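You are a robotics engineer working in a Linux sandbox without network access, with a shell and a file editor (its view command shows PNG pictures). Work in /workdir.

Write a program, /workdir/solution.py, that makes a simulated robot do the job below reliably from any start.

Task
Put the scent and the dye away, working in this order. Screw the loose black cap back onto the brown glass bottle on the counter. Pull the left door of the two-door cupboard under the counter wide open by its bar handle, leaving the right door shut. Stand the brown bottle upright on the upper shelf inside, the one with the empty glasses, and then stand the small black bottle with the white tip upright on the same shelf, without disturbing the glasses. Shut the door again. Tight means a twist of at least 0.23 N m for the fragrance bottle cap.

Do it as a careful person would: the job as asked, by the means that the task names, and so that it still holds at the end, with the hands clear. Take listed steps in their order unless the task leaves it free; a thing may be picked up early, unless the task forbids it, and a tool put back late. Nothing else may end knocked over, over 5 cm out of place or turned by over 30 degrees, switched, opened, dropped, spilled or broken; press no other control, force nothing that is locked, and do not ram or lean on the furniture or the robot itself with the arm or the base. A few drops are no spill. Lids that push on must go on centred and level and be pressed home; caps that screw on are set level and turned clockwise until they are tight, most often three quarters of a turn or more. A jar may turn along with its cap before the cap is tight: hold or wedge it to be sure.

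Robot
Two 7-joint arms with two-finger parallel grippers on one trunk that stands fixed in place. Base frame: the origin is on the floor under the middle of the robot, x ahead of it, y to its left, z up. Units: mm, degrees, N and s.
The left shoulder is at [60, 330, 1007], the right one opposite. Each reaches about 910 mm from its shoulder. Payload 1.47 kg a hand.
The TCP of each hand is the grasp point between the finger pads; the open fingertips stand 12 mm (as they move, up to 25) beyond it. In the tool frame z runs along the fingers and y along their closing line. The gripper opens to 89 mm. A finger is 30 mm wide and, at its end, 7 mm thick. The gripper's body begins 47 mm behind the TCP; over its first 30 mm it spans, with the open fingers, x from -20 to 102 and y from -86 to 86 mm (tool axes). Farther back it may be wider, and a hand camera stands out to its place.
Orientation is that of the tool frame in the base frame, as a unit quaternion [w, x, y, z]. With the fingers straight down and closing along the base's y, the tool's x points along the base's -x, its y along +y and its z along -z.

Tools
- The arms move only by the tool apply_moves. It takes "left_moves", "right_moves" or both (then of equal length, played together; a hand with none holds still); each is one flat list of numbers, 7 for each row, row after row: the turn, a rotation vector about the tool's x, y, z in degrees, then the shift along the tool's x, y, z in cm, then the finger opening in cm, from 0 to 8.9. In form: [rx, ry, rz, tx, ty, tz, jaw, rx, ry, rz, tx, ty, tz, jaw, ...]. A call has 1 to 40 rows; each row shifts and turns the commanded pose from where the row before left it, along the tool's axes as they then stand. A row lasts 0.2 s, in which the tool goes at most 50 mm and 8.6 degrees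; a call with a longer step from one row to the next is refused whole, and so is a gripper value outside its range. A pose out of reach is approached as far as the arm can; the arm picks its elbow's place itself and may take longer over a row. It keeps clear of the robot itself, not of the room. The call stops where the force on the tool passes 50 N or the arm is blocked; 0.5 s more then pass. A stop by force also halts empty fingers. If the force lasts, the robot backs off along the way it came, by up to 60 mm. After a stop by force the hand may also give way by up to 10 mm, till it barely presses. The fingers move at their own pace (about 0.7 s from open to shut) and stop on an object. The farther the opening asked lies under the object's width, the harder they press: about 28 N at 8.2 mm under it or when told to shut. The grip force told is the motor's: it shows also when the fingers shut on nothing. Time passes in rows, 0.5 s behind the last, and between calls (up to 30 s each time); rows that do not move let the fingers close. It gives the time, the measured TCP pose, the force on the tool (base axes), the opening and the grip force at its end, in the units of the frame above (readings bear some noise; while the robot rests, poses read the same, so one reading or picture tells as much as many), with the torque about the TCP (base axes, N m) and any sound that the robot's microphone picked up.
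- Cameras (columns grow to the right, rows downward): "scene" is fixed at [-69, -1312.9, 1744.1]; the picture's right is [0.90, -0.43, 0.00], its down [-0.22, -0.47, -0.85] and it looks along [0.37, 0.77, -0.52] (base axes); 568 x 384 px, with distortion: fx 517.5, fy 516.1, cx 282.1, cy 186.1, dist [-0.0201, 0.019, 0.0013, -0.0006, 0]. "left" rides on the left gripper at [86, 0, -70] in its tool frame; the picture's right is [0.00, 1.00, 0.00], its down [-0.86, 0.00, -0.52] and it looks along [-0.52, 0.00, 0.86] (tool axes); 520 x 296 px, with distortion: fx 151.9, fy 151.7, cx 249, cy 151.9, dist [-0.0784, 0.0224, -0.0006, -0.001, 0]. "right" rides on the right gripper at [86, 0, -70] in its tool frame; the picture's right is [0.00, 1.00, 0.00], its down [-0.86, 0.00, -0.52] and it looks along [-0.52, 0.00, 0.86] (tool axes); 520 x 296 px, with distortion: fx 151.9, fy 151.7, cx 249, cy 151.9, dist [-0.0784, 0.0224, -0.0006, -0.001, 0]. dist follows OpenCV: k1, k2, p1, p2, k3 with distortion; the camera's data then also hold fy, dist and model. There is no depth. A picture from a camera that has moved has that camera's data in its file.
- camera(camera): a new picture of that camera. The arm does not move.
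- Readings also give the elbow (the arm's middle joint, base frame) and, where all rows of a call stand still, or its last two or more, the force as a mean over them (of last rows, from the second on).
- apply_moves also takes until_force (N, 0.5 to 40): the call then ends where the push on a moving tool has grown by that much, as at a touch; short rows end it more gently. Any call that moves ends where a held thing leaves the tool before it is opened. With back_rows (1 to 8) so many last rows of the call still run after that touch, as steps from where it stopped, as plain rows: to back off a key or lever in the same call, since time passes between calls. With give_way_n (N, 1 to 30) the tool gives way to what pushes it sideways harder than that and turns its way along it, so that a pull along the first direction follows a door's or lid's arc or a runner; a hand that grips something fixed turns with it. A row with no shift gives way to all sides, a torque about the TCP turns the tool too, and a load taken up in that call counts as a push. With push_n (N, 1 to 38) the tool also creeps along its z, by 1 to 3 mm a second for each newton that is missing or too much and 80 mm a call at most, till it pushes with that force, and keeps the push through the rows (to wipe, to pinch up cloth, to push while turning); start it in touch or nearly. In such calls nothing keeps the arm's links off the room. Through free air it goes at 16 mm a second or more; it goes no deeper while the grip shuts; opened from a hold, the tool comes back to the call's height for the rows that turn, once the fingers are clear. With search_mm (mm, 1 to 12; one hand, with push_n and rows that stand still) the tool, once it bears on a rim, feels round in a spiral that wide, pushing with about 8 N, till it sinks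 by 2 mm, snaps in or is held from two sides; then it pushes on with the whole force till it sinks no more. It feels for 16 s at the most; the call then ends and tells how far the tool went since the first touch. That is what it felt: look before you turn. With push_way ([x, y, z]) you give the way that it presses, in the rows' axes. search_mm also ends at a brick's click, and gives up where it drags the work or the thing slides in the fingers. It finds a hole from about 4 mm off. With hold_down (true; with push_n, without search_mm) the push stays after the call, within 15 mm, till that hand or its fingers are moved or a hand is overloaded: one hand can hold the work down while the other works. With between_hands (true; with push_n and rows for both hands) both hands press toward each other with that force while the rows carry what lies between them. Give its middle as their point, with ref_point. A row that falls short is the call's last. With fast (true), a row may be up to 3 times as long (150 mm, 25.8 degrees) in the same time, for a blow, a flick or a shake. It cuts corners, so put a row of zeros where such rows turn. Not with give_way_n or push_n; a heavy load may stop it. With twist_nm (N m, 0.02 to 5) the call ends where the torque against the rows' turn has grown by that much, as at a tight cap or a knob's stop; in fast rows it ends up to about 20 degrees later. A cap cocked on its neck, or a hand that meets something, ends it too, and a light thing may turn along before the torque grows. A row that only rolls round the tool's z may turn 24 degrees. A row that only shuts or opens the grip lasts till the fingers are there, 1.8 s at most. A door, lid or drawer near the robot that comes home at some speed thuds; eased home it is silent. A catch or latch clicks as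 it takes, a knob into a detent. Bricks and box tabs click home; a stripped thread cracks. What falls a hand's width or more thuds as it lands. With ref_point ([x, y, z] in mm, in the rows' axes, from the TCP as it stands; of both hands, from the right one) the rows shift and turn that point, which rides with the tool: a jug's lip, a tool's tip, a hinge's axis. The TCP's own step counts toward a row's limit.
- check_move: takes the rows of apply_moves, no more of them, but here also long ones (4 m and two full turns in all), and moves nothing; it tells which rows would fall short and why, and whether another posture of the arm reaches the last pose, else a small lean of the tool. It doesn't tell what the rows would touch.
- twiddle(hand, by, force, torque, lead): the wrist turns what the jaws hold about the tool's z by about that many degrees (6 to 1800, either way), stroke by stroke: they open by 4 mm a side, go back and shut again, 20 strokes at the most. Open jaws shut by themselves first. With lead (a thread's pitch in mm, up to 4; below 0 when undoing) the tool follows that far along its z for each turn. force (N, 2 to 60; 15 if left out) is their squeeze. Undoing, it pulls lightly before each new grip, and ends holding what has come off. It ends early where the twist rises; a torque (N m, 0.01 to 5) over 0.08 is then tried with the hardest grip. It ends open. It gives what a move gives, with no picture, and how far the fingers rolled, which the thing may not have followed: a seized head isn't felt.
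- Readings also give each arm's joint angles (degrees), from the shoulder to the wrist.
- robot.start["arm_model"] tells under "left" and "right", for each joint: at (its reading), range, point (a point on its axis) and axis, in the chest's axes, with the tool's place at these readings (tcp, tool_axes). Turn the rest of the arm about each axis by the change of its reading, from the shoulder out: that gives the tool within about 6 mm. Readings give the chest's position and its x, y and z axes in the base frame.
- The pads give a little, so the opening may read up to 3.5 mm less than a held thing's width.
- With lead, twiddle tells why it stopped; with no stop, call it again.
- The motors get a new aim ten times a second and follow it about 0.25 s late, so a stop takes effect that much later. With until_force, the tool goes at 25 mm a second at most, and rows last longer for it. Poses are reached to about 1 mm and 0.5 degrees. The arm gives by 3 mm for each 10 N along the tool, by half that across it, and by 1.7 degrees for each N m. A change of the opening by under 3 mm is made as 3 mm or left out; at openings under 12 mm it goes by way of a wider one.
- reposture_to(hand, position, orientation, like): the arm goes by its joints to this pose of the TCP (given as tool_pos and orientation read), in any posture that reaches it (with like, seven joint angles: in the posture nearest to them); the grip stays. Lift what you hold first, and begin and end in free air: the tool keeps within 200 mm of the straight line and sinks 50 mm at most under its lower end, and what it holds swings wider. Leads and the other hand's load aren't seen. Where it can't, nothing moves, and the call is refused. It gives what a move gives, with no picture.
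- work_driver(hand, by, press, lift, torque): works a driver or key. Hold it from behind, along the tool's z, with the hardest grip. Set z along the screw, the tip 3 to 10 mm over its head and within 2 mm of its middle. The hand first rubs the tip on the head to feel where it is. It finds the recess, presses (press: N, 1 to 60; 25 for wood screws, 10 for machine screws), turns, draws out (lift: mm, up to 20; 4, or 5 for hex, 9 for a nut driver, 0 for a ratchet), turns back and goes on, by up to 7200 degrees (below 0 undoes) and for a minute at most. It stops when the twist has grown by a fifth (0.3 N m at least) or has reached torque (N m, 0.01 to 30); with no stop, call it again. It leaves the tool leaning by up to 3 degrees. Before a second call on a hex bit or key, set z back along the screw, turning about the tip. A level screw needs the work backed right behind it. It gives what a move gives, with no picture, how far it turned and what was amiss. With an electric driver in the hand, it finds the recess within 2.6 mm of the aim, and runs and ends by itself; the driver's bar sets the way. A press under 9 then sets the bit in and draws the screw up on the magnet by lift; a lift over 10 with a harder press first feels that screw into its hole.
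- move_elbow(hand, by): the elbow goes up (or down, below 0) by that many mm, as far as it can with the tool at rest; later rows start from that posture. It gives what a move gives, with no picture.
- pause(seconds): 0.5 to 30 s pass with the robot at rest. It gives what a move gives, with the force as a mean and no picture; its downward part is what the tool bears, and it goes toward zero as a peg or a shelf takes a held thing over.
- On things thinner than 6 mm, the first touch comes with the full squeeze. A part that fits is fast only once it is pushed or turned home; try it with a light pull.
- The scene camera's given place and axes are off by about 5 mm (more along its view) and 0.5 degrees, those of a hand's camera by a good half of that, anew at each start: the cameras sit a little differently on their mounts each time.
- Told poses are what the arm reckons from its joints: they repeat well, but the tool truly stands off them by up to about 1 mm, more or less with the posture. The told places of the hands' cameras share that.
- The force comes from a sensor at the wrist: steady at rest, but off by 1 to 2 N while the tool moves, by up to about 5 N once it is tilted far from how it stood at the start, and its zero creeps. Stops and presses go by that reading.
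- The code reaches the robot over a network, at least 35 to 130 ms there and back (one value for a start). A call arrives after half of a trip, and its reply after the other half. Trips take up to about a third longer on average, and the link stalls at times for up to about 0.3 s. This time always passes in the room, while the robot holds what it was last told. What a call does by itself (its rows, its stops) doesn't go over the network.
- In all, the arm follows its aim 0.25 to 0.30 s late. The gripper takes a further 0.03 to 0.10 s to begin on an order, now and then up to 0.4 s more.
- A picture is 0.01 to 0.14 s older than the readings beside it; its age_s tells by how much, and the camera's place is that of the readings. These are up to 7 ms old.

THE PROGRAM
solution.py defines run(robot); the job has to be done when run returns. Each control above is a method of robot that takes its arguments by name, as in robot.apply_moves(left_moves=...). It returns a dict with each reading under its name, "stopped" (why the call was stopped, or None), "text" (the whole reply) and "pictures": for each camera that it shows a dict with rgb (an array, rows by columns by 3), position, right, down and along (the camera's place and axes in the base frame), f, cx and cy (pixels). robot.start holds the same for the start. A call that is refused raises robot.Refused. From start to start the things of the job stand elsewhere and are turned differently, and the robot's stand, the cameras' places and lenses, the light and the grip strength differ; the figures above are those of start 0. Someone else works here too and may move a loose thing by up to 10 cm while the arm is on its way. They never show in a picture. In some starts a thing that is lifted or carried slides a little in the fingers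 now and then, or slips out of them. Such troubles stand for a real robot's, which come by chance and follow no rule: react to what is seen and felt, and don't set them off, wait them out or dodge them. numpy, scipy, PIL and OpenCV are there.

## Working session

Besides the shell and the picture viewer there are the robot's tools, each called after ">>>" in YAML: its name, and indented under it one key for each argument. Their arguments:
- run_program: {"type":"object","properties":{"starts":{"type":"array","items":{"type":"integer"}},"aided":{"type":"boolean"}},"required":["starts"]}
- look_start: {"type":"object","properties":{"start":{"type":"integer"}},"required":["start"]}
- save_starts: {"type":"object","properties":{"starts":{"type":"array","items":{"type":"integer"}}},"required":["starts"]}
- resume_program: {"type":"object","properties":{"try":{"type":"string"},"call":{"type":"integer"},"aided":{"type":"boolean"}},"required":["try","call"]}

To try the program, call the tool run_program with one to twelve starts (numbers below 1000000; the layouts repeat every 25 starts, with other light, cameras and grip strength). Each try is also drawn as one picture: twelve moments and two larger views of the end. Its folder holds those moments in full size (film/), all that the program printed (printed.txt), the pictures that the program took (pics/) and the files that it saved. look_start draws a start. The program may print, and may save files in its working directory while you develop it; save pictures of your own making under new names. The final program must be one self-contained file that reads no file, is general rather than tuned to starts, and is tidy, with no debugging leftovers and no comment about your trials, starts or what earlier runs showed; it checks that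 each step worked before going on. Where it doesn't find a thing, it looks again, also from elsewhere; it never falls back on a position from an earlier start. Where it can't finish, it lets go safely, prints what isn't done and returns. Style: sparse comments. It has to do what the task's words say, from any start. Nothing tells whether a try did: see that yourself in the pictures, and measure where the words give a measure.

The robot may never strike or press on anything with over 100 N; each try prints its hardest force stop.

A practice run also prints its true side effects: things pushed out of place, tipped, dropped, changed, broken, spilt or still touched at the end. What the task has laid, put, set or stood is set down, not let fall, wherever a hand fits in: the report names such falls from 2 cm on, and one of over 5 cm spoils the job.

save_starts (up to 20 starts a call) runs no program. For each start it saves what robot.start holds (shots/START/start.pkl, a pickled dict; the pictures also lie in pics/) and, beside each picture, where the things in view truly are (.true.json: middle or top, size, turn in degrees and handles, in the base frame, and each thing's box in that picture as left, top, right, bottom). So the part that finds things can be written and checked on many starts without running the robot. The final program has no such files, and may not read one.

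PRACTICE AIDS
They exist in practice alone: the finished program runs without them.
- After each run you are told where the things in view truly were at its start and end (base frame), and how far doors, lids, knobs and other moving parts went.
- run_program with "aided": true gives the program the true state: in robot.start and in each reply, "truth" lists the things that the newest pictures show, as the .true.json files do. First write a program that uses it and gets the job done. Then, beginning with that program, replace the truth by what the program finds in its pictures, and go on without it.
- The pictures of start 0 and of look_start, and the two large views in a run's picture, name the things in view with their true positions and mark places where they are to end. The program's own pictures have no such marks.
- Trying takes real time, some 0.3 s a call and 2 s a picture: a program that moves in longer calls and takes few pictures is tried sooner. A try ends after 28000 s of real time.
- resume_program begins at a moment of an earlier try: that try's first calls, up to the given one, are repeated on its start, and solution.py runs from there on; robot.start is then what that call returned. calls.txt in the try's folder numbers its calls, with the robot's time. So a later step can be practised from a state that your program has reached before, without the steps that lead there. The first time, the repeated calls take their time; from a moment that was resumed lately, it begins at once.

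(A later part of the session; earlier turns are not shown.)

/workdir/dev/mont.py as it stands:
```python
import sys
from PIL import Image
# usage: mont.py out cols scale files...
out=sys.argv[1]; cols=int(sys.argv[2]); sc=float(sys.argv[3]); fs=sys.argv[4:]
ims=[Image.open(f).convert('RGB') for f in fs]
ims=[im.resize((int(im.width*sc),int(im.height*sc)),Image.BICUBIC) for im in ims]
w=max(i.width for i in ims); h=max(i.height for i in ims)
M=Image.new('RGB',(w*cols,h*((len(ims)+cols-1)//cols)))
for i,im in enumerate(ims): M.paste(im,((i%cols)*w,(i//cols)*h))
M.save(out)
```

```bash
cd /workdir; ls runs/020_start8 runs/020_start8/pics | head -120; cat runs/020_start8/log.txt | cut -c1-260 | sed -n 1,200p
```

```text
runs/020_start8:
calls.txt
film
film.png
log.txt
pics
printed.txt
solution.py

runs/020_start8/pics:
000_left.json
000_left.png
000_right.json
000_right.png
000_scene.json
000_scene.png
005_left.json
005_left.png
007_left.json
007_left.png
022_right.json
022_right.png
034_right.json
034_right.png
045_right.json
045_right.png
056_right.json
056_right.png
105_right.json
105_right.png
119_right.json
119_right.png
121_right.json
121_right.png
131_right.json
131_right.png
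134_right.json
134_right.png
136_right.json
136_right.png
162_right.json
162_right.png
214_scene.json
214_scene.png
215_left.json
215_left.png
216_right.json
216_right.png
254_scene.json
254_scene.png
255_left.json
255_left.png
256_right.json
256_right.png
294_scene.json
294_scene.png
295_left.json
295_left.png
296_right.json
296_right.png
   survey (array([622.1, 123.5,   0. ]), 0.3) {'bottle': [835.7, 66.2], 'dye': [744.5, -20.5], 'cap': [707.2, -268.8]}
   #1 t5.8 apply_ l7  p[309.0, 370.2, 1247.1] F[0.5, 0.2, 0.1] T[-0.03, 0.06, 0.01] w88.7/0 
  > left to park the left hand n302 cost 0.2 lead True tag  q [  34.  -35.  -21.   97.  -13.  116. -129.] dev 0.4
   #2 t14.0 apply_ l24  p[790.1, 120.2, 1071.7] F[0.2, -0.2, -0.4] T[-0.01, 0.0, -0.03] w76.0/0 
  > left to the bottle n330 cost 1.2 lead True tag [-49.  28.] q [ 31.  32. -30.  81.  85.  46. -90.] dev 2.2
   look 3 bottle {'bottle': [838.6, 62.3], 'dye': [744.5, -20.5], 'cap': [707.2, -268.8]}
   #4 t16.1 apply_ l3  p[792.1, 116.8, 990.9] F[0.1, -0.4, 0.0] T[0.04, 0.03, -0.01] w76.0/0 
   look 5 bottle {'bottle': [838.1, 62.5], 'dye': [744.5, -20.5], 'cap': [707.2, -268.8]}
   #6 t19.0 apply_ l4  p[838.7, 62.6, 951.5] F[-0.2, -0.3, 0.2] T[0.06, 0.01, 0.02] w76.0/0 
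   #7 t20.7 apply_ l1  p[838.0, 62.0, 950.3] F[0.0, -0.1, -0.1] T[0.0, 0.01, -0.04] w44.4/28 
   #8 t22.0 apply_ l3  p[838.8, 61.7, 981.7] F[-0.1, -0.3, -1.8] T[-0.03, -0.02, -0.03] w44.4/28 
   #9 t26.9 apply_ l10  p[642.8, -126.2, 977.0] F[0.1, -0.1, -2.1] T[-0.03, 0.04, -0.05] w44.4/28 
  > left to set the bottle down n231 cost 2.1 lead True tag [ 643. -126.  910.] q [  42.   35.  -17.   87.   89.   49. -107.] dev 1.4
   #10 t29.4 apply_ l11 {'until_force': 4.0} p[644.5, -126.7, 950.2] F[0.2, -0.4, -0.5] T[-0.03, 0.01, 0.0] w44.4/28 stopped in row 10 (left hand): the force on the tool changed by as muc
   #11 t30.7 apply_ l1  p[643.4, -126.7, 950.6] F[0.1, -0.1, 0.0] T[0.07, 0.06, -0.05] w75.7/0 
   #12 t32.5 apply_ l6  p[629.7, -57.1, 1074.7] F[0.3, 0.0, -0.4] T[-0.01, 0.05, -0.08] w75.7/0 
   #13 t38.3 apply_ l18  p[311.0, 371.0, 1245.8] F[-0.2, 0.4, 0.3] T[-0.06, -0.1, 0.0] w75.7/0 
  > left to park the left hand n328 cost 0.5 lead True tag  q [  35.  -35.  -21.   97.  -13.  116. -119.] dev 0.7
   #14 t47.6 apply_ r28  p[682.7, -276.3, 1075.6] F[-0.2, -0.3, 0.3] T[0.04, -0.03, 0.02] w47.6/0 
  > right to the cap n258 cost 1.3 lead True tag [15. 76.] q [ 38.  24. -45.  79.  22.  71. -23.] dev 0.9
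   look 15 cap {'dye': [744.5, -20.5], 'cap': [710.6, -267.9], 'bottle': [643.2, -126.4]}
   #16 t50.8 apply_ r7  p[705.2, -269.5, 940.3] F[0.1, -0.8, 0.0] T[0.11, 0.01, 0.03] w47.6/0 
   #17 t52.0 apply_ r1  p[705.1, -269.1, 940.7] F[0.1, -0.7, 0.1] T[0.11, 0.0, 0.03] w27.3/28 
   #18 t53.3 apply_ r3  p[704.9, -268.4, 970.0] F[-0.1, -0.4, -0.6] T[0.06, -0.03, 0.01] w27.3/28 
   #19 t55.8 apply_ r2  p[683.9, -289.1, 968.5] F[-0.1, -0.6, -0.2] T[0.09, -0.02, 0.02] w27.3/28 
  > right to set the cap down n344 cost 0.8 lead True tag [ 689. -286.  910.] q [ 35.  26. -40.  93.  27.  57. -39.] dev 0.4
   #20 t58.5 apply_ r11 {'until_force': 4.0} p[685.1, -289.2, 940.5] F[-0.5, -0.3, 0.5] T[0.03, -0.08, 0.0] w27.3/28 stopped in row 10 (right hand): the force on the tool changed by as mu
   #21 t59.5 apply_ r1  p[684.0, -288.6, 940.6] F[-0.3, -0.4, -0.4] T[0.06, -0.07, 0.01] w47.6/0 
   #22 t61.4 apply_ r5  p[666.9, -297.8, 1075.4] F[0.0, -0.2, 0.0] T[0.04, 0.0, 0.01] w47.6/0 
   #23 t65.7 apply_ r4  p[643.8, -126.6, 1083.1] F[0.1, -0.2, 0.5] T[0.02, 0.01, -0.01] w75.7/0 
  > right to the bottle n234 cost 1.4 lead True tag 90 q [ 35.  37. -32.  49.  19.  97. -34.] dev 0.7
   look 24 bottle {'dye': [744.5, -20.5], 'bottle': [640.7, -121.0], 'cap': [689.0, -286.2]}
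   #25 t68.8 apply_ r5  p[641.4, -120.6, 974.8] F[-0.3, -0.3, 0.0] T[0.06, -0.05, 0.0] w75.7/0 
   #26 t70.6 apply_ r1  p[641.1, -120.8, 974.6] F[-0.2, -0.1, 0.1] T[0.08, 0.04, 0.0] w46.7/28 
   #27 t71.6 apply_ r1  p[641.2, -120.8, 974.6] F[0.1, -0.4, 0.0] T[0.07, 0.02, 0.0] w76.0/0 
   #28 t73.2 apply_ r5  p[641.1, -120.6, 974.8] F[0.5, 0.1, -0.1] T[0.0, 0.05, 0.0] w76.3/0 
   #29 t75.0 apply_ r1  p[641.2, -120.7, 974.6] F[0.4, 0.0, -0.3] T[0.0, 0.06, 0.0] w45.2/28 
   #30 t76.0 apply_ r1  p[641.2, -120.7, 974.6] F[0.4, 0.0, -0.3] T[0.0, 0.05, 0.0] w75.7/0 
   #31 t77.5 apply_ r4  p[640.8, -120.3, 1074.4] F[0.4, 0.0, -0.2] T[0.01, 0.04, 0.0] w75.7/0 
   #32 t81.0 apply_ r4  p[689.3, -287.2, 1075.8] F[0.0, -0.7, 0.4] T[0.09, -0.01, 0.0] w47.6/0 
  > right to the cap n237 cost 1.2 lead True tag -90 q [ 22.  44. -44.  43.  29. 101.  23.] dev 2.1
   look 33 cap {'dye': [744.5, -20.5], 'bottle': [641.2, -120.7], 'cap': [692.4, -285.9]}
   #34 t84.0 apply_ r7  p[692.1, -285.3, 938.6] F[0.1, -0.7, 0.5] T[0.11, 0.01, 0.01] w47.6/0 
   #35 t85.2 apply_ r1  p[691.9, -285.3, 938.2] F[0.2, -0.5, 0.3] T[0.07, 0.02, 0.0] w27.5/28 
   #36 t86.3 apply_ r1  p[691.8, -285.3, 938.2] F[0.3, -0.5, 0.1] T[0.08, 0.03, 0.01] w47.6/0 
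   #37 t87.9 apply_ r5  p[691.9, -285.4, 937.8] F[0.1, -0.3, 0.0] T[0.05, 0.02, 0.0] w47.6/0 
   #38 t89.2 apply_ r1  p[692.3, -285.4, 937.8] F[-0.1, -0.6, 0.1] T[0.09, -0.02, 0.0] w27.5/28 
   #39 t91.6 apply_ r9  p[691.3, -285.3, 1066.8] F[0.2, -0.5, -0.3] T[0.09, 0.01, 0.0] w27.5/28 
   #40 t99.1 apply_ r24  p[642.1, -120.1, 1067.6] F[0.1, -0.6, 0.1] T[0.1, 0.01, 0.0] w27.5/28 
  > right to the neck n52 cost 0.6 lead True tag  q [  27.   33.  -12.   55.    7.   92. -148.] dev 0.6
   look 41 bottle {'dye': [744.5, -20.5], 'bottle': [639.9, -124.8]}
   #42 t100.7 apply_ r2  p[640.8, -120.8, 1043.8] F[-0.1, -0.3, 0.3] T[0.06, -0.03, 0.0] w27.5/28 
   #43 t101.8 pause r {'seconds': 0.5} p[641.0, -121.1, 1043.8] F[-0.2, -0.4, 0.2] T[0.06, -0.04, 0.0] w27.5/28 
   #44 t103.7 apply_ r11 {'until_force': 3.0} p[641.5, -121.0, 1037.9] F[0.2, -0.2, 0.2] T[0.03, 0.03, 0.0] w27.5/29 stopped in row 6 (right hand): the force on the tool changed by as muc
   #45 t105.3 apply_ r5  p[641.2, -121.0, 1034.5] F[0.1, -0.4, 0.0] T[0.06, 0.02, 0.01] w27.5/28 
   #46 t107.1 apply_ r6 {'until_force': 3.0} p[641.4, -120.8, 1027.4] F[0.2, -0.4, 0.5] T[0.04, 0.03, 0.01] w27.5/28 stopped in row 6 (right hand): the force on the tool changed by as muc
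   #47 t112.3 apply_ r23 {'push_n': 9.0} p[641.8, -121.3, 1025.0] F[-0.8, -0.5, 9.6] T[0.11, 0.13, 0.02] w27.5/28 
   #48 t113.8 apply_ r1  p[641.7, -121.4, 1025.0] F[0.0, -0.5, -0.2] T[0.08, -0.01, -0.01] w47.6/0 
   #49 t115.2 apply_ r3  p[640.9, -120.8, 1077.7] F[-0.2, -0.5, -0.1] T[0.08, -0.03, -0.01] w47.6/0 
   #50 t123.8 apply_ r28  p[641.1, -121.4, 1076.3] F[-0.2, 0.1, 0.2] T[0.0, -0.03, 0.0] w37.7/0 
  > right to the cap n26 cost 1.8 lead True tag  q [ 34.  36. -27.  52.  15.  95.   6.] dev 0.8
   #51 t124.8 apply_ r2  p[641.5, -120.5, 1025.5] F[0.2, -0.2, 0.4] T[0.04, 0.03, 0.0] w37.7/0 
   #52 t131.1 apply_ l26  p[496.2, -44.9, 1099.6] F[0.2, -0.5, -0.6] T[-0.03, -0.01, -0.03] w75.7/0 
  > left to hold the bottle n25 cost 1.7 lead True tag [-28.  13.  42.] q [ 89.   2. -34. 138.  42. -42. -25.] dev 9.8
   #53 t133.9 apply_ l11  p[641.1, -121.1, 953.1] F[-0.2, -0.1, -0.1] T[-0.02, 0.02, -0.04] w75.7/0 
   #54 t135.7 apply_ l1  p[641.2, -121.0, 952.9] F[-0.2, -0.2, -0.5] T[-0.03, -0.04, -0.03] w46.4/28 
   #55 t136.8 pause l {'seconds': 0.5} p[641.2, -121.0, 952.9] F[-0.3, -0.3, -0.6] T[-0.03, -0.04, -0.01] w46.4/28 
   #56 t137.9 apply_ r1  p[641.9, -121.1, 1025.2] F[0.1, -1.2, 0.6] T[0.05, -0.01, 0.0] w28.1/28 
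   #57 t140.4 apply_ r10 {'twist_nm': 0.18} p[641.9, -121.6, 1024.8] F[-0.6, -0.3, 0.0] T[0.08, -0.01, -0.19] w28.1/28 stopped in row 10 (right hand): the torque grew by the amount asked; t
   #58 t141.9 apply_ r4  p[641.9, -121.6, 1024.8] F[-0.2, -0.5, 0.0] T[0.03, -0.02, 0.24] w28.1/28 
   #59 t143.3 apply_ r4  p[641.8, -121.6, 1024.8] F[-0.4, -0.5, -0.2] T[0.0, -0.04, 0.28] w27.5/28 
   #60 t144.7 apply_ r4  p[641.9, -121.8, 1024.7] F[-0.2, -0.5, 0.4] T[0.01, -0.02, 0.32] w27.5/28 
   #61 t146.1 apply_ r4  p[641.9, -121.9, 1024.7] F[0.0, -0.4, 0.2] T[0.01, 0.01, 0.37] w27.5/28 
   #62 t147.4 apply_ l1  p[641.2, -121.2, 953.0] F[-0.1, -0.2, -0.1] T[0.0, 0.03, -0.03] w75.7/0 
   #63 t149.8 apply_ l9  p[494.6, -45.0, 1099.3] F[-0.1, 0.1, -0.1] T[-0.03, 0.02, -0.06] w75.7/0 
   #64 t150.8 apply_ r1  p[641.8, -121.9, 1024.7] F[0.1, -0.2, 0.1] T[0.03, 0.01, 0.0] w37.7/0 
   #65 t152.8 apply_ r3  p[641.4, -121.0, 1084.4] F[-0.3, -0.7, 0.0] T[0.12, -0.05, 0.0] w37.7/0 
   #66 t161.9 apply_ l24  p[309.5, 370.1, 1247.9] F[-0.3, -0.4, 0.7] T[0.08, -0.02, 0.03] w75.7/0 
  > left to park the left hand n262 cost 0.7 lead True tag  q [  19.  -47.  -19.  109.   -2.  100. -127.] dev 2.6
   #67 t167.5 apply_ r7  p[657.7, -205.3, 1086.3] F[0.4, -0.1, -0.2] T[0.03, 0.06, -0.01] w41.5/0 
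   #68 t168.6 repost r  dev 1.3 p[661.2, -241.4, 1088.5] F[-0.1, 0.2, 0.2] T[-0.03, -0.01, 0.0] w41.5/0 
   #69 t171.1 apply_ r9  p[667.7, -305.0, 1102.6] F[0.8, 0.6, -0.4] T[-0.1, 0.1, -0.07] w41.5/0 
   #70 t172.2 repost r  dev 0.5 p[669.9, -325.3, 1112.6] F[0.8, 0.6, -0.3] T[-0.11, 0.08, -0.08] w41.5/0 
   #71 t174.9 apply_ r10  p[676.2, -345.9, 1147.9] F[0.6, 1.1, -0.6] T[-0.15, 0.02, -0.13] w41.5/0 
   #72 t176.0 repost r  dev 1.0 p[677.2, -343.6, 1165.2] F[0.5, 1.8, -0.7] T[-0.22, -0.01, -0.2] w41.5/0 
   #73 t179.7 apply_ r11  p[671.6, -299.2, 1202.9] F[0.7, 1.7, -1.3] T[-0.19, -0.1, -0.27] w41.5/0 
   #74 t180.7 repost r  dev 11.8 p[660.9, -266.5, 1210.8] F[0.0, 1.4, -0.7] T[-0.09, -0.08, -0.18] w41.5/0 
   #75 t181.8 repost r  dev 1.1 p[655.4, -252.5, 1212.9] F[0.3, 1.6, -1.4] T[-0.14, -0.16, -0.23] w41.5/0 
   #76 t185.0 apply_ r12  p[609.0, -179.7, 1162.3] F[-0.1, 1.3, -0.7] T[-0.03, -0.12, -0.19] w41.5/0 
   #77 t186.0 repost r  dev 1.1 p[577.6, -159.5, 1109.4] F[0.1, 0.9, -0.6] T[-0.02, -0.08, -0.12] w41.5/0 
   #78 t189.9 apply_ r16  p[487.0, -223.8, 882.4] F[0.1, 0.4, -0.3] T[-0.03, -0.03, -0.05] w41.5/0 
   #79 t190.8 apply_ r1  p[487.2, -225.7, 882.2] F[-0.2, 0.5, -0.6] T[-0.04, -0.09, -0.06] w41.5/0 
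  > right to the door n85 cost 2.2 lead False tag [819   0   1  33  75 180] q [  -3.  -10.   20.  152. -147.   22.  -19.] dev 3.2
   #81 t193.0 apply_ r6  p[579.3, -225.6, 821.8] F[0.4, 0.0, -0.5] T[0.0, -0.03, 0.0] w41.5/0 
   #82 t194.2 apply_ r1  p[578.8, -220.2, 821.6] F[0.8, 6.3, -0.7] T[0.02, -0.08, 0.04] w11.6/28 
   #83 t195.8 apply_ r5  p[494.9, -198.5, 822.6] F[6.2, 15.5, -4.1] T[-0.01, -0.29, -0.05] w11.9/28 
   #84 t197.5 apply_ r5  p[419.6, -157.0, 823.0] F[14.2, 19.6, -12.5] T[-0.02, -0.03, -0.07] w11.6/28 
   #85 t199.1 apply_ r5  p[357.0, -99.2, 822.5] F[20.5, 15.8, -20.3] T[0.16, -0.46, -0.2] w11.6/28 
   #86 t200.8 apply_ r5  p[308.5, -24.4, 823.0] F[17.9, 7.1, -17.7] T[-0.05, -0.58, -0.29] w11.6/28 
   #87 t202.4 apply_ r5  p[279.5, 64.1, 823.2] F[8.7, 1.4, -13.6] T[-0.24, -0.12, -0.15] w11.6/28 
   #88 t204.0 apply_ r5  p[274.6, 158.3, 823.4] F[3.0, -1.6, -20.5] T[-0.25, -0.03, -0.39] w11.6/29 
   #89 t205.9 apply_ r1  p[274.2, 158.2, 823.4] F[0.4, 0.6, 0.3] T[-0.06, 0.06, -0.03] w41.5/0 
   #90 t207.3 apply_ r4  p[273.6, 190.5, 941.2] F[0.2, 0.2, -0.2] T[-0.03, 0.03, -0.01] w41.5/0 
   #91 t226.8 apply_ r28  p[597.3, -82.7, 1076.2] F[0.1, 0.9, -0.4] T[-0.12, -0.02, -0.09] w75.7/0 
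  > right to the bottle n318 cost 2.7 lead True tag [-40.  44.] q [ 35.  13.   6.  94. -50.  72.  97.] dev 0.6
   look 92 bottle {'dye': [744.5, -20.5], 'bottle': [644.0, -121.4]}
   #93 t228.6 apply_ r3  p[600.0, -84.7, 1006.9] F[0.0, 0.9, 0.0] T[-0.09, 0.0, -0.08] w75.7/0 
   look 94 bottle {'dye': [744.5, -20.5], 'bottle': [643.6, -121.5]}
   #95 t230.6 apply_ r4  p[643.8, -121.9, 952.3] F[0.0, 1.3, -0.5] T[-0.17, -0.05, -0.11] w75.7/0 
   #96 t232.4 apply_ r1  p[643.9, -121.4, 952.0] F[-0.1, 1.1, -0.5] T[-0.15, -0.02, -0.11] w46.1/28 
   #97 t233.7 apply_ r3  p[644.0, -121.7, 982.1] F[0.6, 0.9, -0.2] T[-0.1, 0.04, -0.12] w46.4/0 
   #98 t242.7 apply_ r30  p[506.8, -152.9, 597.2] F[0.0, -0.2, -1.4] T[0.0, 0.0, 0.0] w44.4/26 
  > right to set the bottle down n141 cost 1.7 lead True tag [710. -47. 520.] q [ -4.  72.  20. 131.  -4. -63. -29.] dev 0.4
   #99 t246.1 apply_ r10  p[709.5, -47.7, 589.5] F[-0.4, -0.1, -0.4] T[0.01, -0.09, -0.01] w44.4/25 
   #100 t249.1 apply_ r11 {'until_force': 4.0} p[710.7, -48.1, 554.4] F[-0.1, -1.4, 1.3] T[0.07, -0.05, 0.06] w44.4/26 stopped in row 11 (right hand): the force on the tool changed by as mu
   #101 t250.3 apply_ r1  p[711.2, -47.0, 554.6] F[-0.2, -0.4, 0.2] T[0.04, -0.01, 0.03] w76.0/0 
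   #102 t253.5 apply_ r9  p[506.5, -152.3, 618.3] F[-0.4, -0.1, 0.2] T[0.0, -0.03, 0.0] w76.0/0 
   #104 t270.5 apply_ r26  p[686.7, -5.0, 1075.1] F[-0.1, 0.4, -0.6] T[-0.04, -0.05, -0.03] w58.0/0 
  > right to the dye n250 cost 3.2 lead True tag [-16.  44.] q [ 51.  26. -20.  81. -35.  48.  69.] dev 8.5
   look 105 dye {'dye': [748.3, -18.6], 'bottle': [710.3, -47.3]}
   #106 t272.5 apply_ r3  p[693.8, -3.6, 1003.7] F[0.1, 0.5, -0.4] T[-0.07, -0.04, -0.05] w58.0/0 
   look 107 dye {'dye': [747.9, -18.7], 'bottle': [710.3, -47.3]}
   #108 t275.0 apply_ r4  p[747.1, -18.1, 947.7] F[0.0, 0.7, -0.6] T[-0.09, -0.06, -0.07] w58.0/0 
   #109 t276.2 apply_ r1  p[747.6, -17.3, 948.1] F[0.0, 0.7, -0.5] T[-0.08, -0.05, -0.07] w26.1/28 
   #110 t277.5 apply_ r3  p[747.4, -18.1, 977.6] F[0.2, 0.3, -0.6] T[-0.04, -0.01, -0.03] w26.1/28 
   #111 t286.0 apply_ r21  p[562.5, 112.7, 945.8] F[0.1, 0.6, -0.5] T[-0.08, -0.01, -0.06] w26.1/28 
   #112 t287.1 repost r  dev 0.3 p[545.9, 111.3, 923.7] F[0.4, 0.6, -0.7] T[-0.07, -0.03, -0.06] w26.1/28 
   #113 t293.9 apply_ r26  p[475.2, 32.2, 693.6] F[0.2, 0.0, -0.1] T[0.0, 0.03, 0.0] w26.1/28 
   #114 t295.7 repost r  dev 1.7 p[475.2, 32.2, 677.9] F[-0.2, 0.0, -0.1] T[-0.01, -0.02, 0.0] w26.1/28 
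   #115 t297.7 apply_ r6  p[483.7, 23.4, 634.7] F[0.0, -0.4, -0.4] T[0.05, 0.0, 0.02] w26.1/28 
   #116 t298.8 repost r  dev 2.4 p[489.9, 15.5, 617.1] F[0.1, -0.2, -0.4] T[0.01, 0.01, 0.01] w26.1/27 
   #117 t300.2 apply_ r4  p[493.0, 12.3, 605.3] F[-0.1, 0.0, -0.2] T[0.0, -0.02, 0.0] w26.1/28 
   #118 t301.4 repost r  dev 2.0 p[495.6, 9.8, 601.6] F[0.3, -0.1, -0.2] T[0.01, 0.06, 0.02] w26.1/28 
   #119 t302.8 apply_ r4  p[503.2, -6.0, 594.8] F[0.3, -0.2, -0.4] T[0.03, 0.01, 0.03] w26.1/28 
   #120 t303.9 repost r  dev 1.8 p[507.2, -15.9, 591.8] F[-0.3, -0.3, -0.2] T[0.04, -0.03, 0.02] w26.1/28 
   #121 t305.7 apply_ r5  p[515.7, -51.5, 588.1] F[0.0, 0.2, -0.3] T[-0.03, -0.01, -0.01] w26.1/28 
   #122 t306.8 repost r  dev 2.0 p[517.6, -69.3, 587.9] F[0.0, 0.4, -0.9] T[-0.06, -0.07, -0.03] w26.1/28 
   #123 t308.7 apply_ r6  p[519.2, -132.1, 592.7] F[0.7, 0.1, -0.5] T[-0.02, 0.04, -0.03] w26.1/28 
   #124 t309.7 repost r  dev 0.9 p[517.6, -131.3, 592.8] F[0.4, 0.2, -0.4] T[-0.03, 0.01, -0.02] w26.1/28 
   #125 t310.6 apply_ r1  p[519.0, -133.0, 594.5] F[0.5, 0.8, -0.7] T[-0.09, -0.03, -0.08] w26.1/27 
  > right to set the dye down n118 cost 2.1 lead False tag [ 746. -167.  520.] q [ 56.  70. -11. 122.  44. -44.  22.] dev 1.0
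   #126 t313.2 apply_ r10  p[744.4, -166.0, 584.5] F[-0.1, 0.3, -0.2] T[-0.03, -0.01, -0.03] w26.1/28 
   #127 t315.6 apply_ r11 {'until_force': 4.0} p[745.0, -167.1, 559.1] F[-0.1, 0.4, -0.3] T[-0.05, -0.07, -0.03] w26.1/28 stopped in row 9 (right hand): the force on the tool changed by as muc
   #128 t316.9 apply_ r1  p[744.9, -167.1, 559.1] F[-0.2, 0.3, -0.3] T[-0.05, -0.06, -0.03] w57.7/0 
   #129 t319.3 apply_ r9  p[517.5, -132.3, 613.2] F[0.0, 0.5, -0.9] T[-0.07, -0.1, -0.04] w57.7/0 
   #131 t329.6 apply_ r33  p[427.2, 3.2, 719.7] F[0.3, 0.1, -0.1] T[-0.01, 0.03, 0.0] w41.5/0 
   #132 t330.6 repost r  dev 1.1 p[415.1, -21.6, 768.1] F[0.3, 0.3, 0.8] T[-0.03, 0.02, 0.01] w41.5/0 
   #133 t334.4 apply_ r15  p[444.5, 108.3, 932.0] F[-0.2, -0.1, 0.1] T[0.02, -0.04, 0.01] w41.5/0 
   #134 t335.5 repost r  dev 0.3 p[417.7, 149.8, 939.5] F[-0.3, -0.2, 0.2] T[0.03, -0.05, 0.01] w41.5/0 
   #135 t338.4 apply_ r11  p[309.0, 188.8, 922.2] F[0.3, 0.3, 0.1] T[-0.04, 0.04, -0.01] w41.5/0 
   #136 t339.4 repost r  dev 0.5 p[283.1, 193.8, 922.8] F[0.2, 0.2, 0.2] T[-0.03, 0.03, -0.01] w41.5/0 
   #137 t340.7 apply_ r3  p[277.4, 186.5, 930.8] F[0.6, 0.1, -0.4] T[-0.03, 0.07, -0.02] w41.5/0 
   #138 t341.6 apply_ r1  p[277.4, 186.5, 930.7] F[0.6, 0.2, -0.4] T[-0.05, 0.08, -0.02] w41.5/0 
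  > right to the door n90 cost 2.0 lead False tag [819   0   1  33  75 180] q [ 43.  37.  39.  78. -25.  88.  -9.] dev 3.9
   #139 t343.4 apply_ r6  p[279.6, 156.9, 825.5] F[0.2, 0.3, 0.3] T[-0.04, 0.02, 0.0] w41.5/0 
   #140 t344.6 apply_ r1  p[274.7, 157.9, 825.8] F[-7.4, -0.9, 1.2] T[-0.08, 0.14, -0.66] w11.6/28 
   #141 t346.2 apply_ r5  p[278.3, 72.3, 826.1] F[-16.5, -4.8, 7.6] T[0.01, 0.38, -0.95] w11.6/28 
   #142 t347.9 apply_ r5  p[304.2, -13.2, 825.5] F[-28.3, -13.8, 18.9] T[-0.39, 0.47, -0.7] w11.6/28 
   #143 t349.6 apply_ r5  p[349.9, -88.8, 825.5] F[-26.1, -21.5, 24.8] T[-0.25, 0.38, -0.23] w11.6/28 
   #144 t351.3 apply_ r5  p[406.7, -146.0, 822.4] F[-10.6, -14.0, 13.8] T[-0.08, 0.66, -0.31] w11.6/28 
   #145 t352.9 apply_ r5  p[476.1, -188.9, 820.9] F[1.8, -1.6, -0.3] T[0.05, 0.43, -0.81] w11.6/28 
   #146 t354.5 apply_ r5  p[552.7, -214.5, 822.1] F[3.1, 2.9, -4.0] T[0.04, 0.31, -0.73] w11.9/28 
   #147 t357.6 apply_ r12 {'until_force': 10.0} p[589.8, -220.0, 822.0] F[2.6, 7.9, -6.9] T[0.04, 0.02, -0.64] w11.9/28  heard: click
   #148 t359.7 apply_ r1  p[591.1, -219.9, 822.1] F[0.1, 0.8, -0.1] T[-0.08, 0.0, -0.08] w42.0/0 
   #149 t361.2 apply_ r4  p[498.1, -230.1, 884.9] F[-0.2, 0.6, -0.5] T[-0.04, -0.09, -0.07] w42.0/0 
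   #150 t364.3 apply_ r3  p[488.4, -201.5, 805.3] F[0.2, 1.1, -0.2] T[-0.08, -0.03, -0.14] w42.0/0 
  > right to the door n256 cost 0.9 lead True tag [765 -15   1  20  20 180] q [   4.   17.   30.  154. -130.   68.  -15.] dev 0.3
   #151 t366.1 apply_ r6  p[589.1, -224.0, 766.0] F[0.0, 1.3, -0.3] T[-0.09, -0.04, -0.18] w42.0/0 
   #152 t367.4 apply_ r1  p[588.9, -221.2, 766.4] F[1.0, 4.9, -0.7] T[-0.12, -0.07, -0.09] w11.3/28 
   #153 t369.0 apply_ r5  p[551.6, -215.3, 766.3] F[3.6, 8.7, -0.8] T[-0.15, -0.08, -0.28] w11.3/28 
   #154 t372.2 apply_ r12 {'until_force': 10.0} p[588.7, -221.1, 766.5] F[1.9, 10.7, -1.0] T[-0.06, 0.09, -0.24] w11.3/28  heard: click
   #155 t374.0 apply_ r1  p[589.0, -221.0, 766.5] F[0.1, 0.7, -0.3] T[-0.06, -0.04, -0.09] w42.0/0 
   #156 t375.6 apply_ r4  p[489.0, -206.6, 805.1] F[0.2, 1.1, -0.8] T[-0.09, -0.09, -0.15] w42.0/0 
   #157 t377.8 apply_ r1  p[488.1, -199.6, 804.8] F[0.3, 0.9, -0.3] T[-0.06, -0.02, -0.12] w42.0/0 
  > right to the door n274 cost 0.7 lead True tag [765 -15   1  20  20 180] q [   5.   17.   30.  154. -129.   68.  -15.] dev 0.3
   #158 t379.6 apply_ r6  p[588.8, -223.6, 766.4] F[0.0, 1.1, -0.7] T[-0.09, -0.09, -0.14] w42.0/0 
   #159 t380.9 apply_ r1  p[588.9, -221.2, 766.7] F[0.4, 3.5, -0.2] T[-0.06, -0.07, -0.06] w11.3/28 
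   #160 t382.5 apply_ r5  p[551.7, -215.5, 766.7] F[3.2, 7.3, -0.6] T[-0.17, -0.05, -0.26] w11.3/28 
   #161 t385.6 apply_ r12 {'until_force': 10.0} p[588.9, -221.2, 766.7] F[0.2, 6.9, -0.6] T[0.02, 0.11, -0.06] w11.3/28  heard: click
   #162 t387.0 apply_ r1  p[589.0, -221.1, 766.7] F[-0.3, 1.0, -0.6] T[-0.08, -0.09, -0.13] w42.0/0 
   #163 t388.4 apply_ r4  p[489.1, -203.9, 805.6] F[-0.1, 1.2, -0.7] T[-0.09, -0.1, -0.16] w42.0/0 
   #164 t390.7 apply_ r1  p[488.3, -200.3, 804.8] F[0.0, 0.9, -0.6] T[-0.07, -0.08, -0.12] w42.0/0 
  > right to the door n276 cost 0.7 lead True tag [765 -15   1  20  20 180] q [   5.   17.   29.  154. -129.   68.  -15.] dev 0.2
   #165 t392.7 apply_ r6  p[589.2, -222.8, 766.4] F[0.1, 1.2, -0.6] T[-0.1, -0.07, -0.16] w42.0/0 
   #166 t393.9 apply_ r1  p[589.2, -221.3, 766.7] F[0.3, 3.4, -0.4] T[-0.07, 0.01, -0.07] w11.3/28 
   #167 t395.6 apply_ r5  p[552.2, -215.7, 766.8] F[2.4, 5.6, -0.7] T[-0.18, -0.14, -0.27] w11.3/28 
   #168 t398.6 apply_ r12 {'until_force': 10.0} p[589.4, -221.3, 766.6] F[0.4, 6.7, -0.7] T[-0.14, -0.28, -0.05] w11.3/27  heard: click
   #169 t400.2 apply_ r1  p[589.6, -221.3, 766.6] F[0.1, 1.1, -0.8] T[-0.1, -0.1, -0.14] w42.0/0 
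   #170 t401.7 apply_ r4  p[488.5, -203.4, 804.5] F[0.1, 0.7, -0.2] T[-0.05, -0.02, -0.11] w42.0/0 
   #171 t404.7 apply_ r1  p[489.5, -199.6, 804.7] F[0.0, 1.1, -0.6] T[-0.08, -0.07, -0.14] w42.0/0 
  > right to the door n274 cost 0.7 lead True tag [765 -15   1  20  20 180] q [   6.   17.   28.  153. -129.   68.  -15.] dev 0.2
   #172 t406.5 apply_ r6  p[588.9, -222.8, 767.0] F[0.2, 0.8, -0.2] T[-0.06, -0.02, -0.1] w42.0/0 
   #173 t407.9 apply_ r1  p[588.6, -221.0, 767.2] F[0.1, 3.5, -0.5] T[-0.09, 0.01, 0.0] w11.3/28 
   #174 t409.6 apply_ r5  p[552.5, -215.6, 767.2] F[3.0, 6.7, -0.5] T[-0.19, -0.01, -0.31] w11.3/28 
   #175 t412.4 apply_ r11 {'until_force': 10.0} p[589.3, -221.2, 767.1] F[0.7, 7.5, -0.3] T[-0.19, 0.12, -0.19] w11.3/28  heard: click
   #176 t414.1 apply_ r1  p[589.2, -221.2, 767.1] F[-0.4, 1.2, -0.5] T[-0.09, -0.09, -0.15] w42.0/0 
   #177 t415.7 apply_ r4  p[488.6, -203.0, 804.2] F[0.2, 1.0, -0.8] T[-0.08, -0.1, -0.13] w42.0/0 
Trouble: the door did not get there.
   survey (array([617.7, 127. ,   0. ]), 0.3) {'bottle': [710.3, -47.3], 'dye': [745.8, -167.1]}
   #181 t418.8 apply_ r1  p[488.8, -198.9, 804.6] F[-0.1, 1.1, -0.4] T[-0.09, -0.06, -0.14] w42.0/0 
```

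```bash
cd /workdir; cat runs/020_start8/printed.txt | head -40; python3 dev/mont.py /tmp/m.png 2 1.8 runs/020_start8/pics/119_right.png runs/020_start8/pics/121_right.png runs/020_start8/pics/131_right.png runs/020_start8/pics/134_right.png runs/020_start8/pics/136_right.png runs/020_start8/pics/162_right.png; ls runs/020_start8/film
```

```text
Trouble: the door did not get there.
Trouble: the door did not get there.
Trouble: the door did not get there.
Trouble: the door did not get there.
Not done: shutting the door.
00_0s.png
01_27s.png
02_53s.png
03_84s.png
04_112s.png
05_150s.png
06_191s.png
07_271s.png
08_338s.png
09_440s.png
10_539s.png
11_624s.png
```

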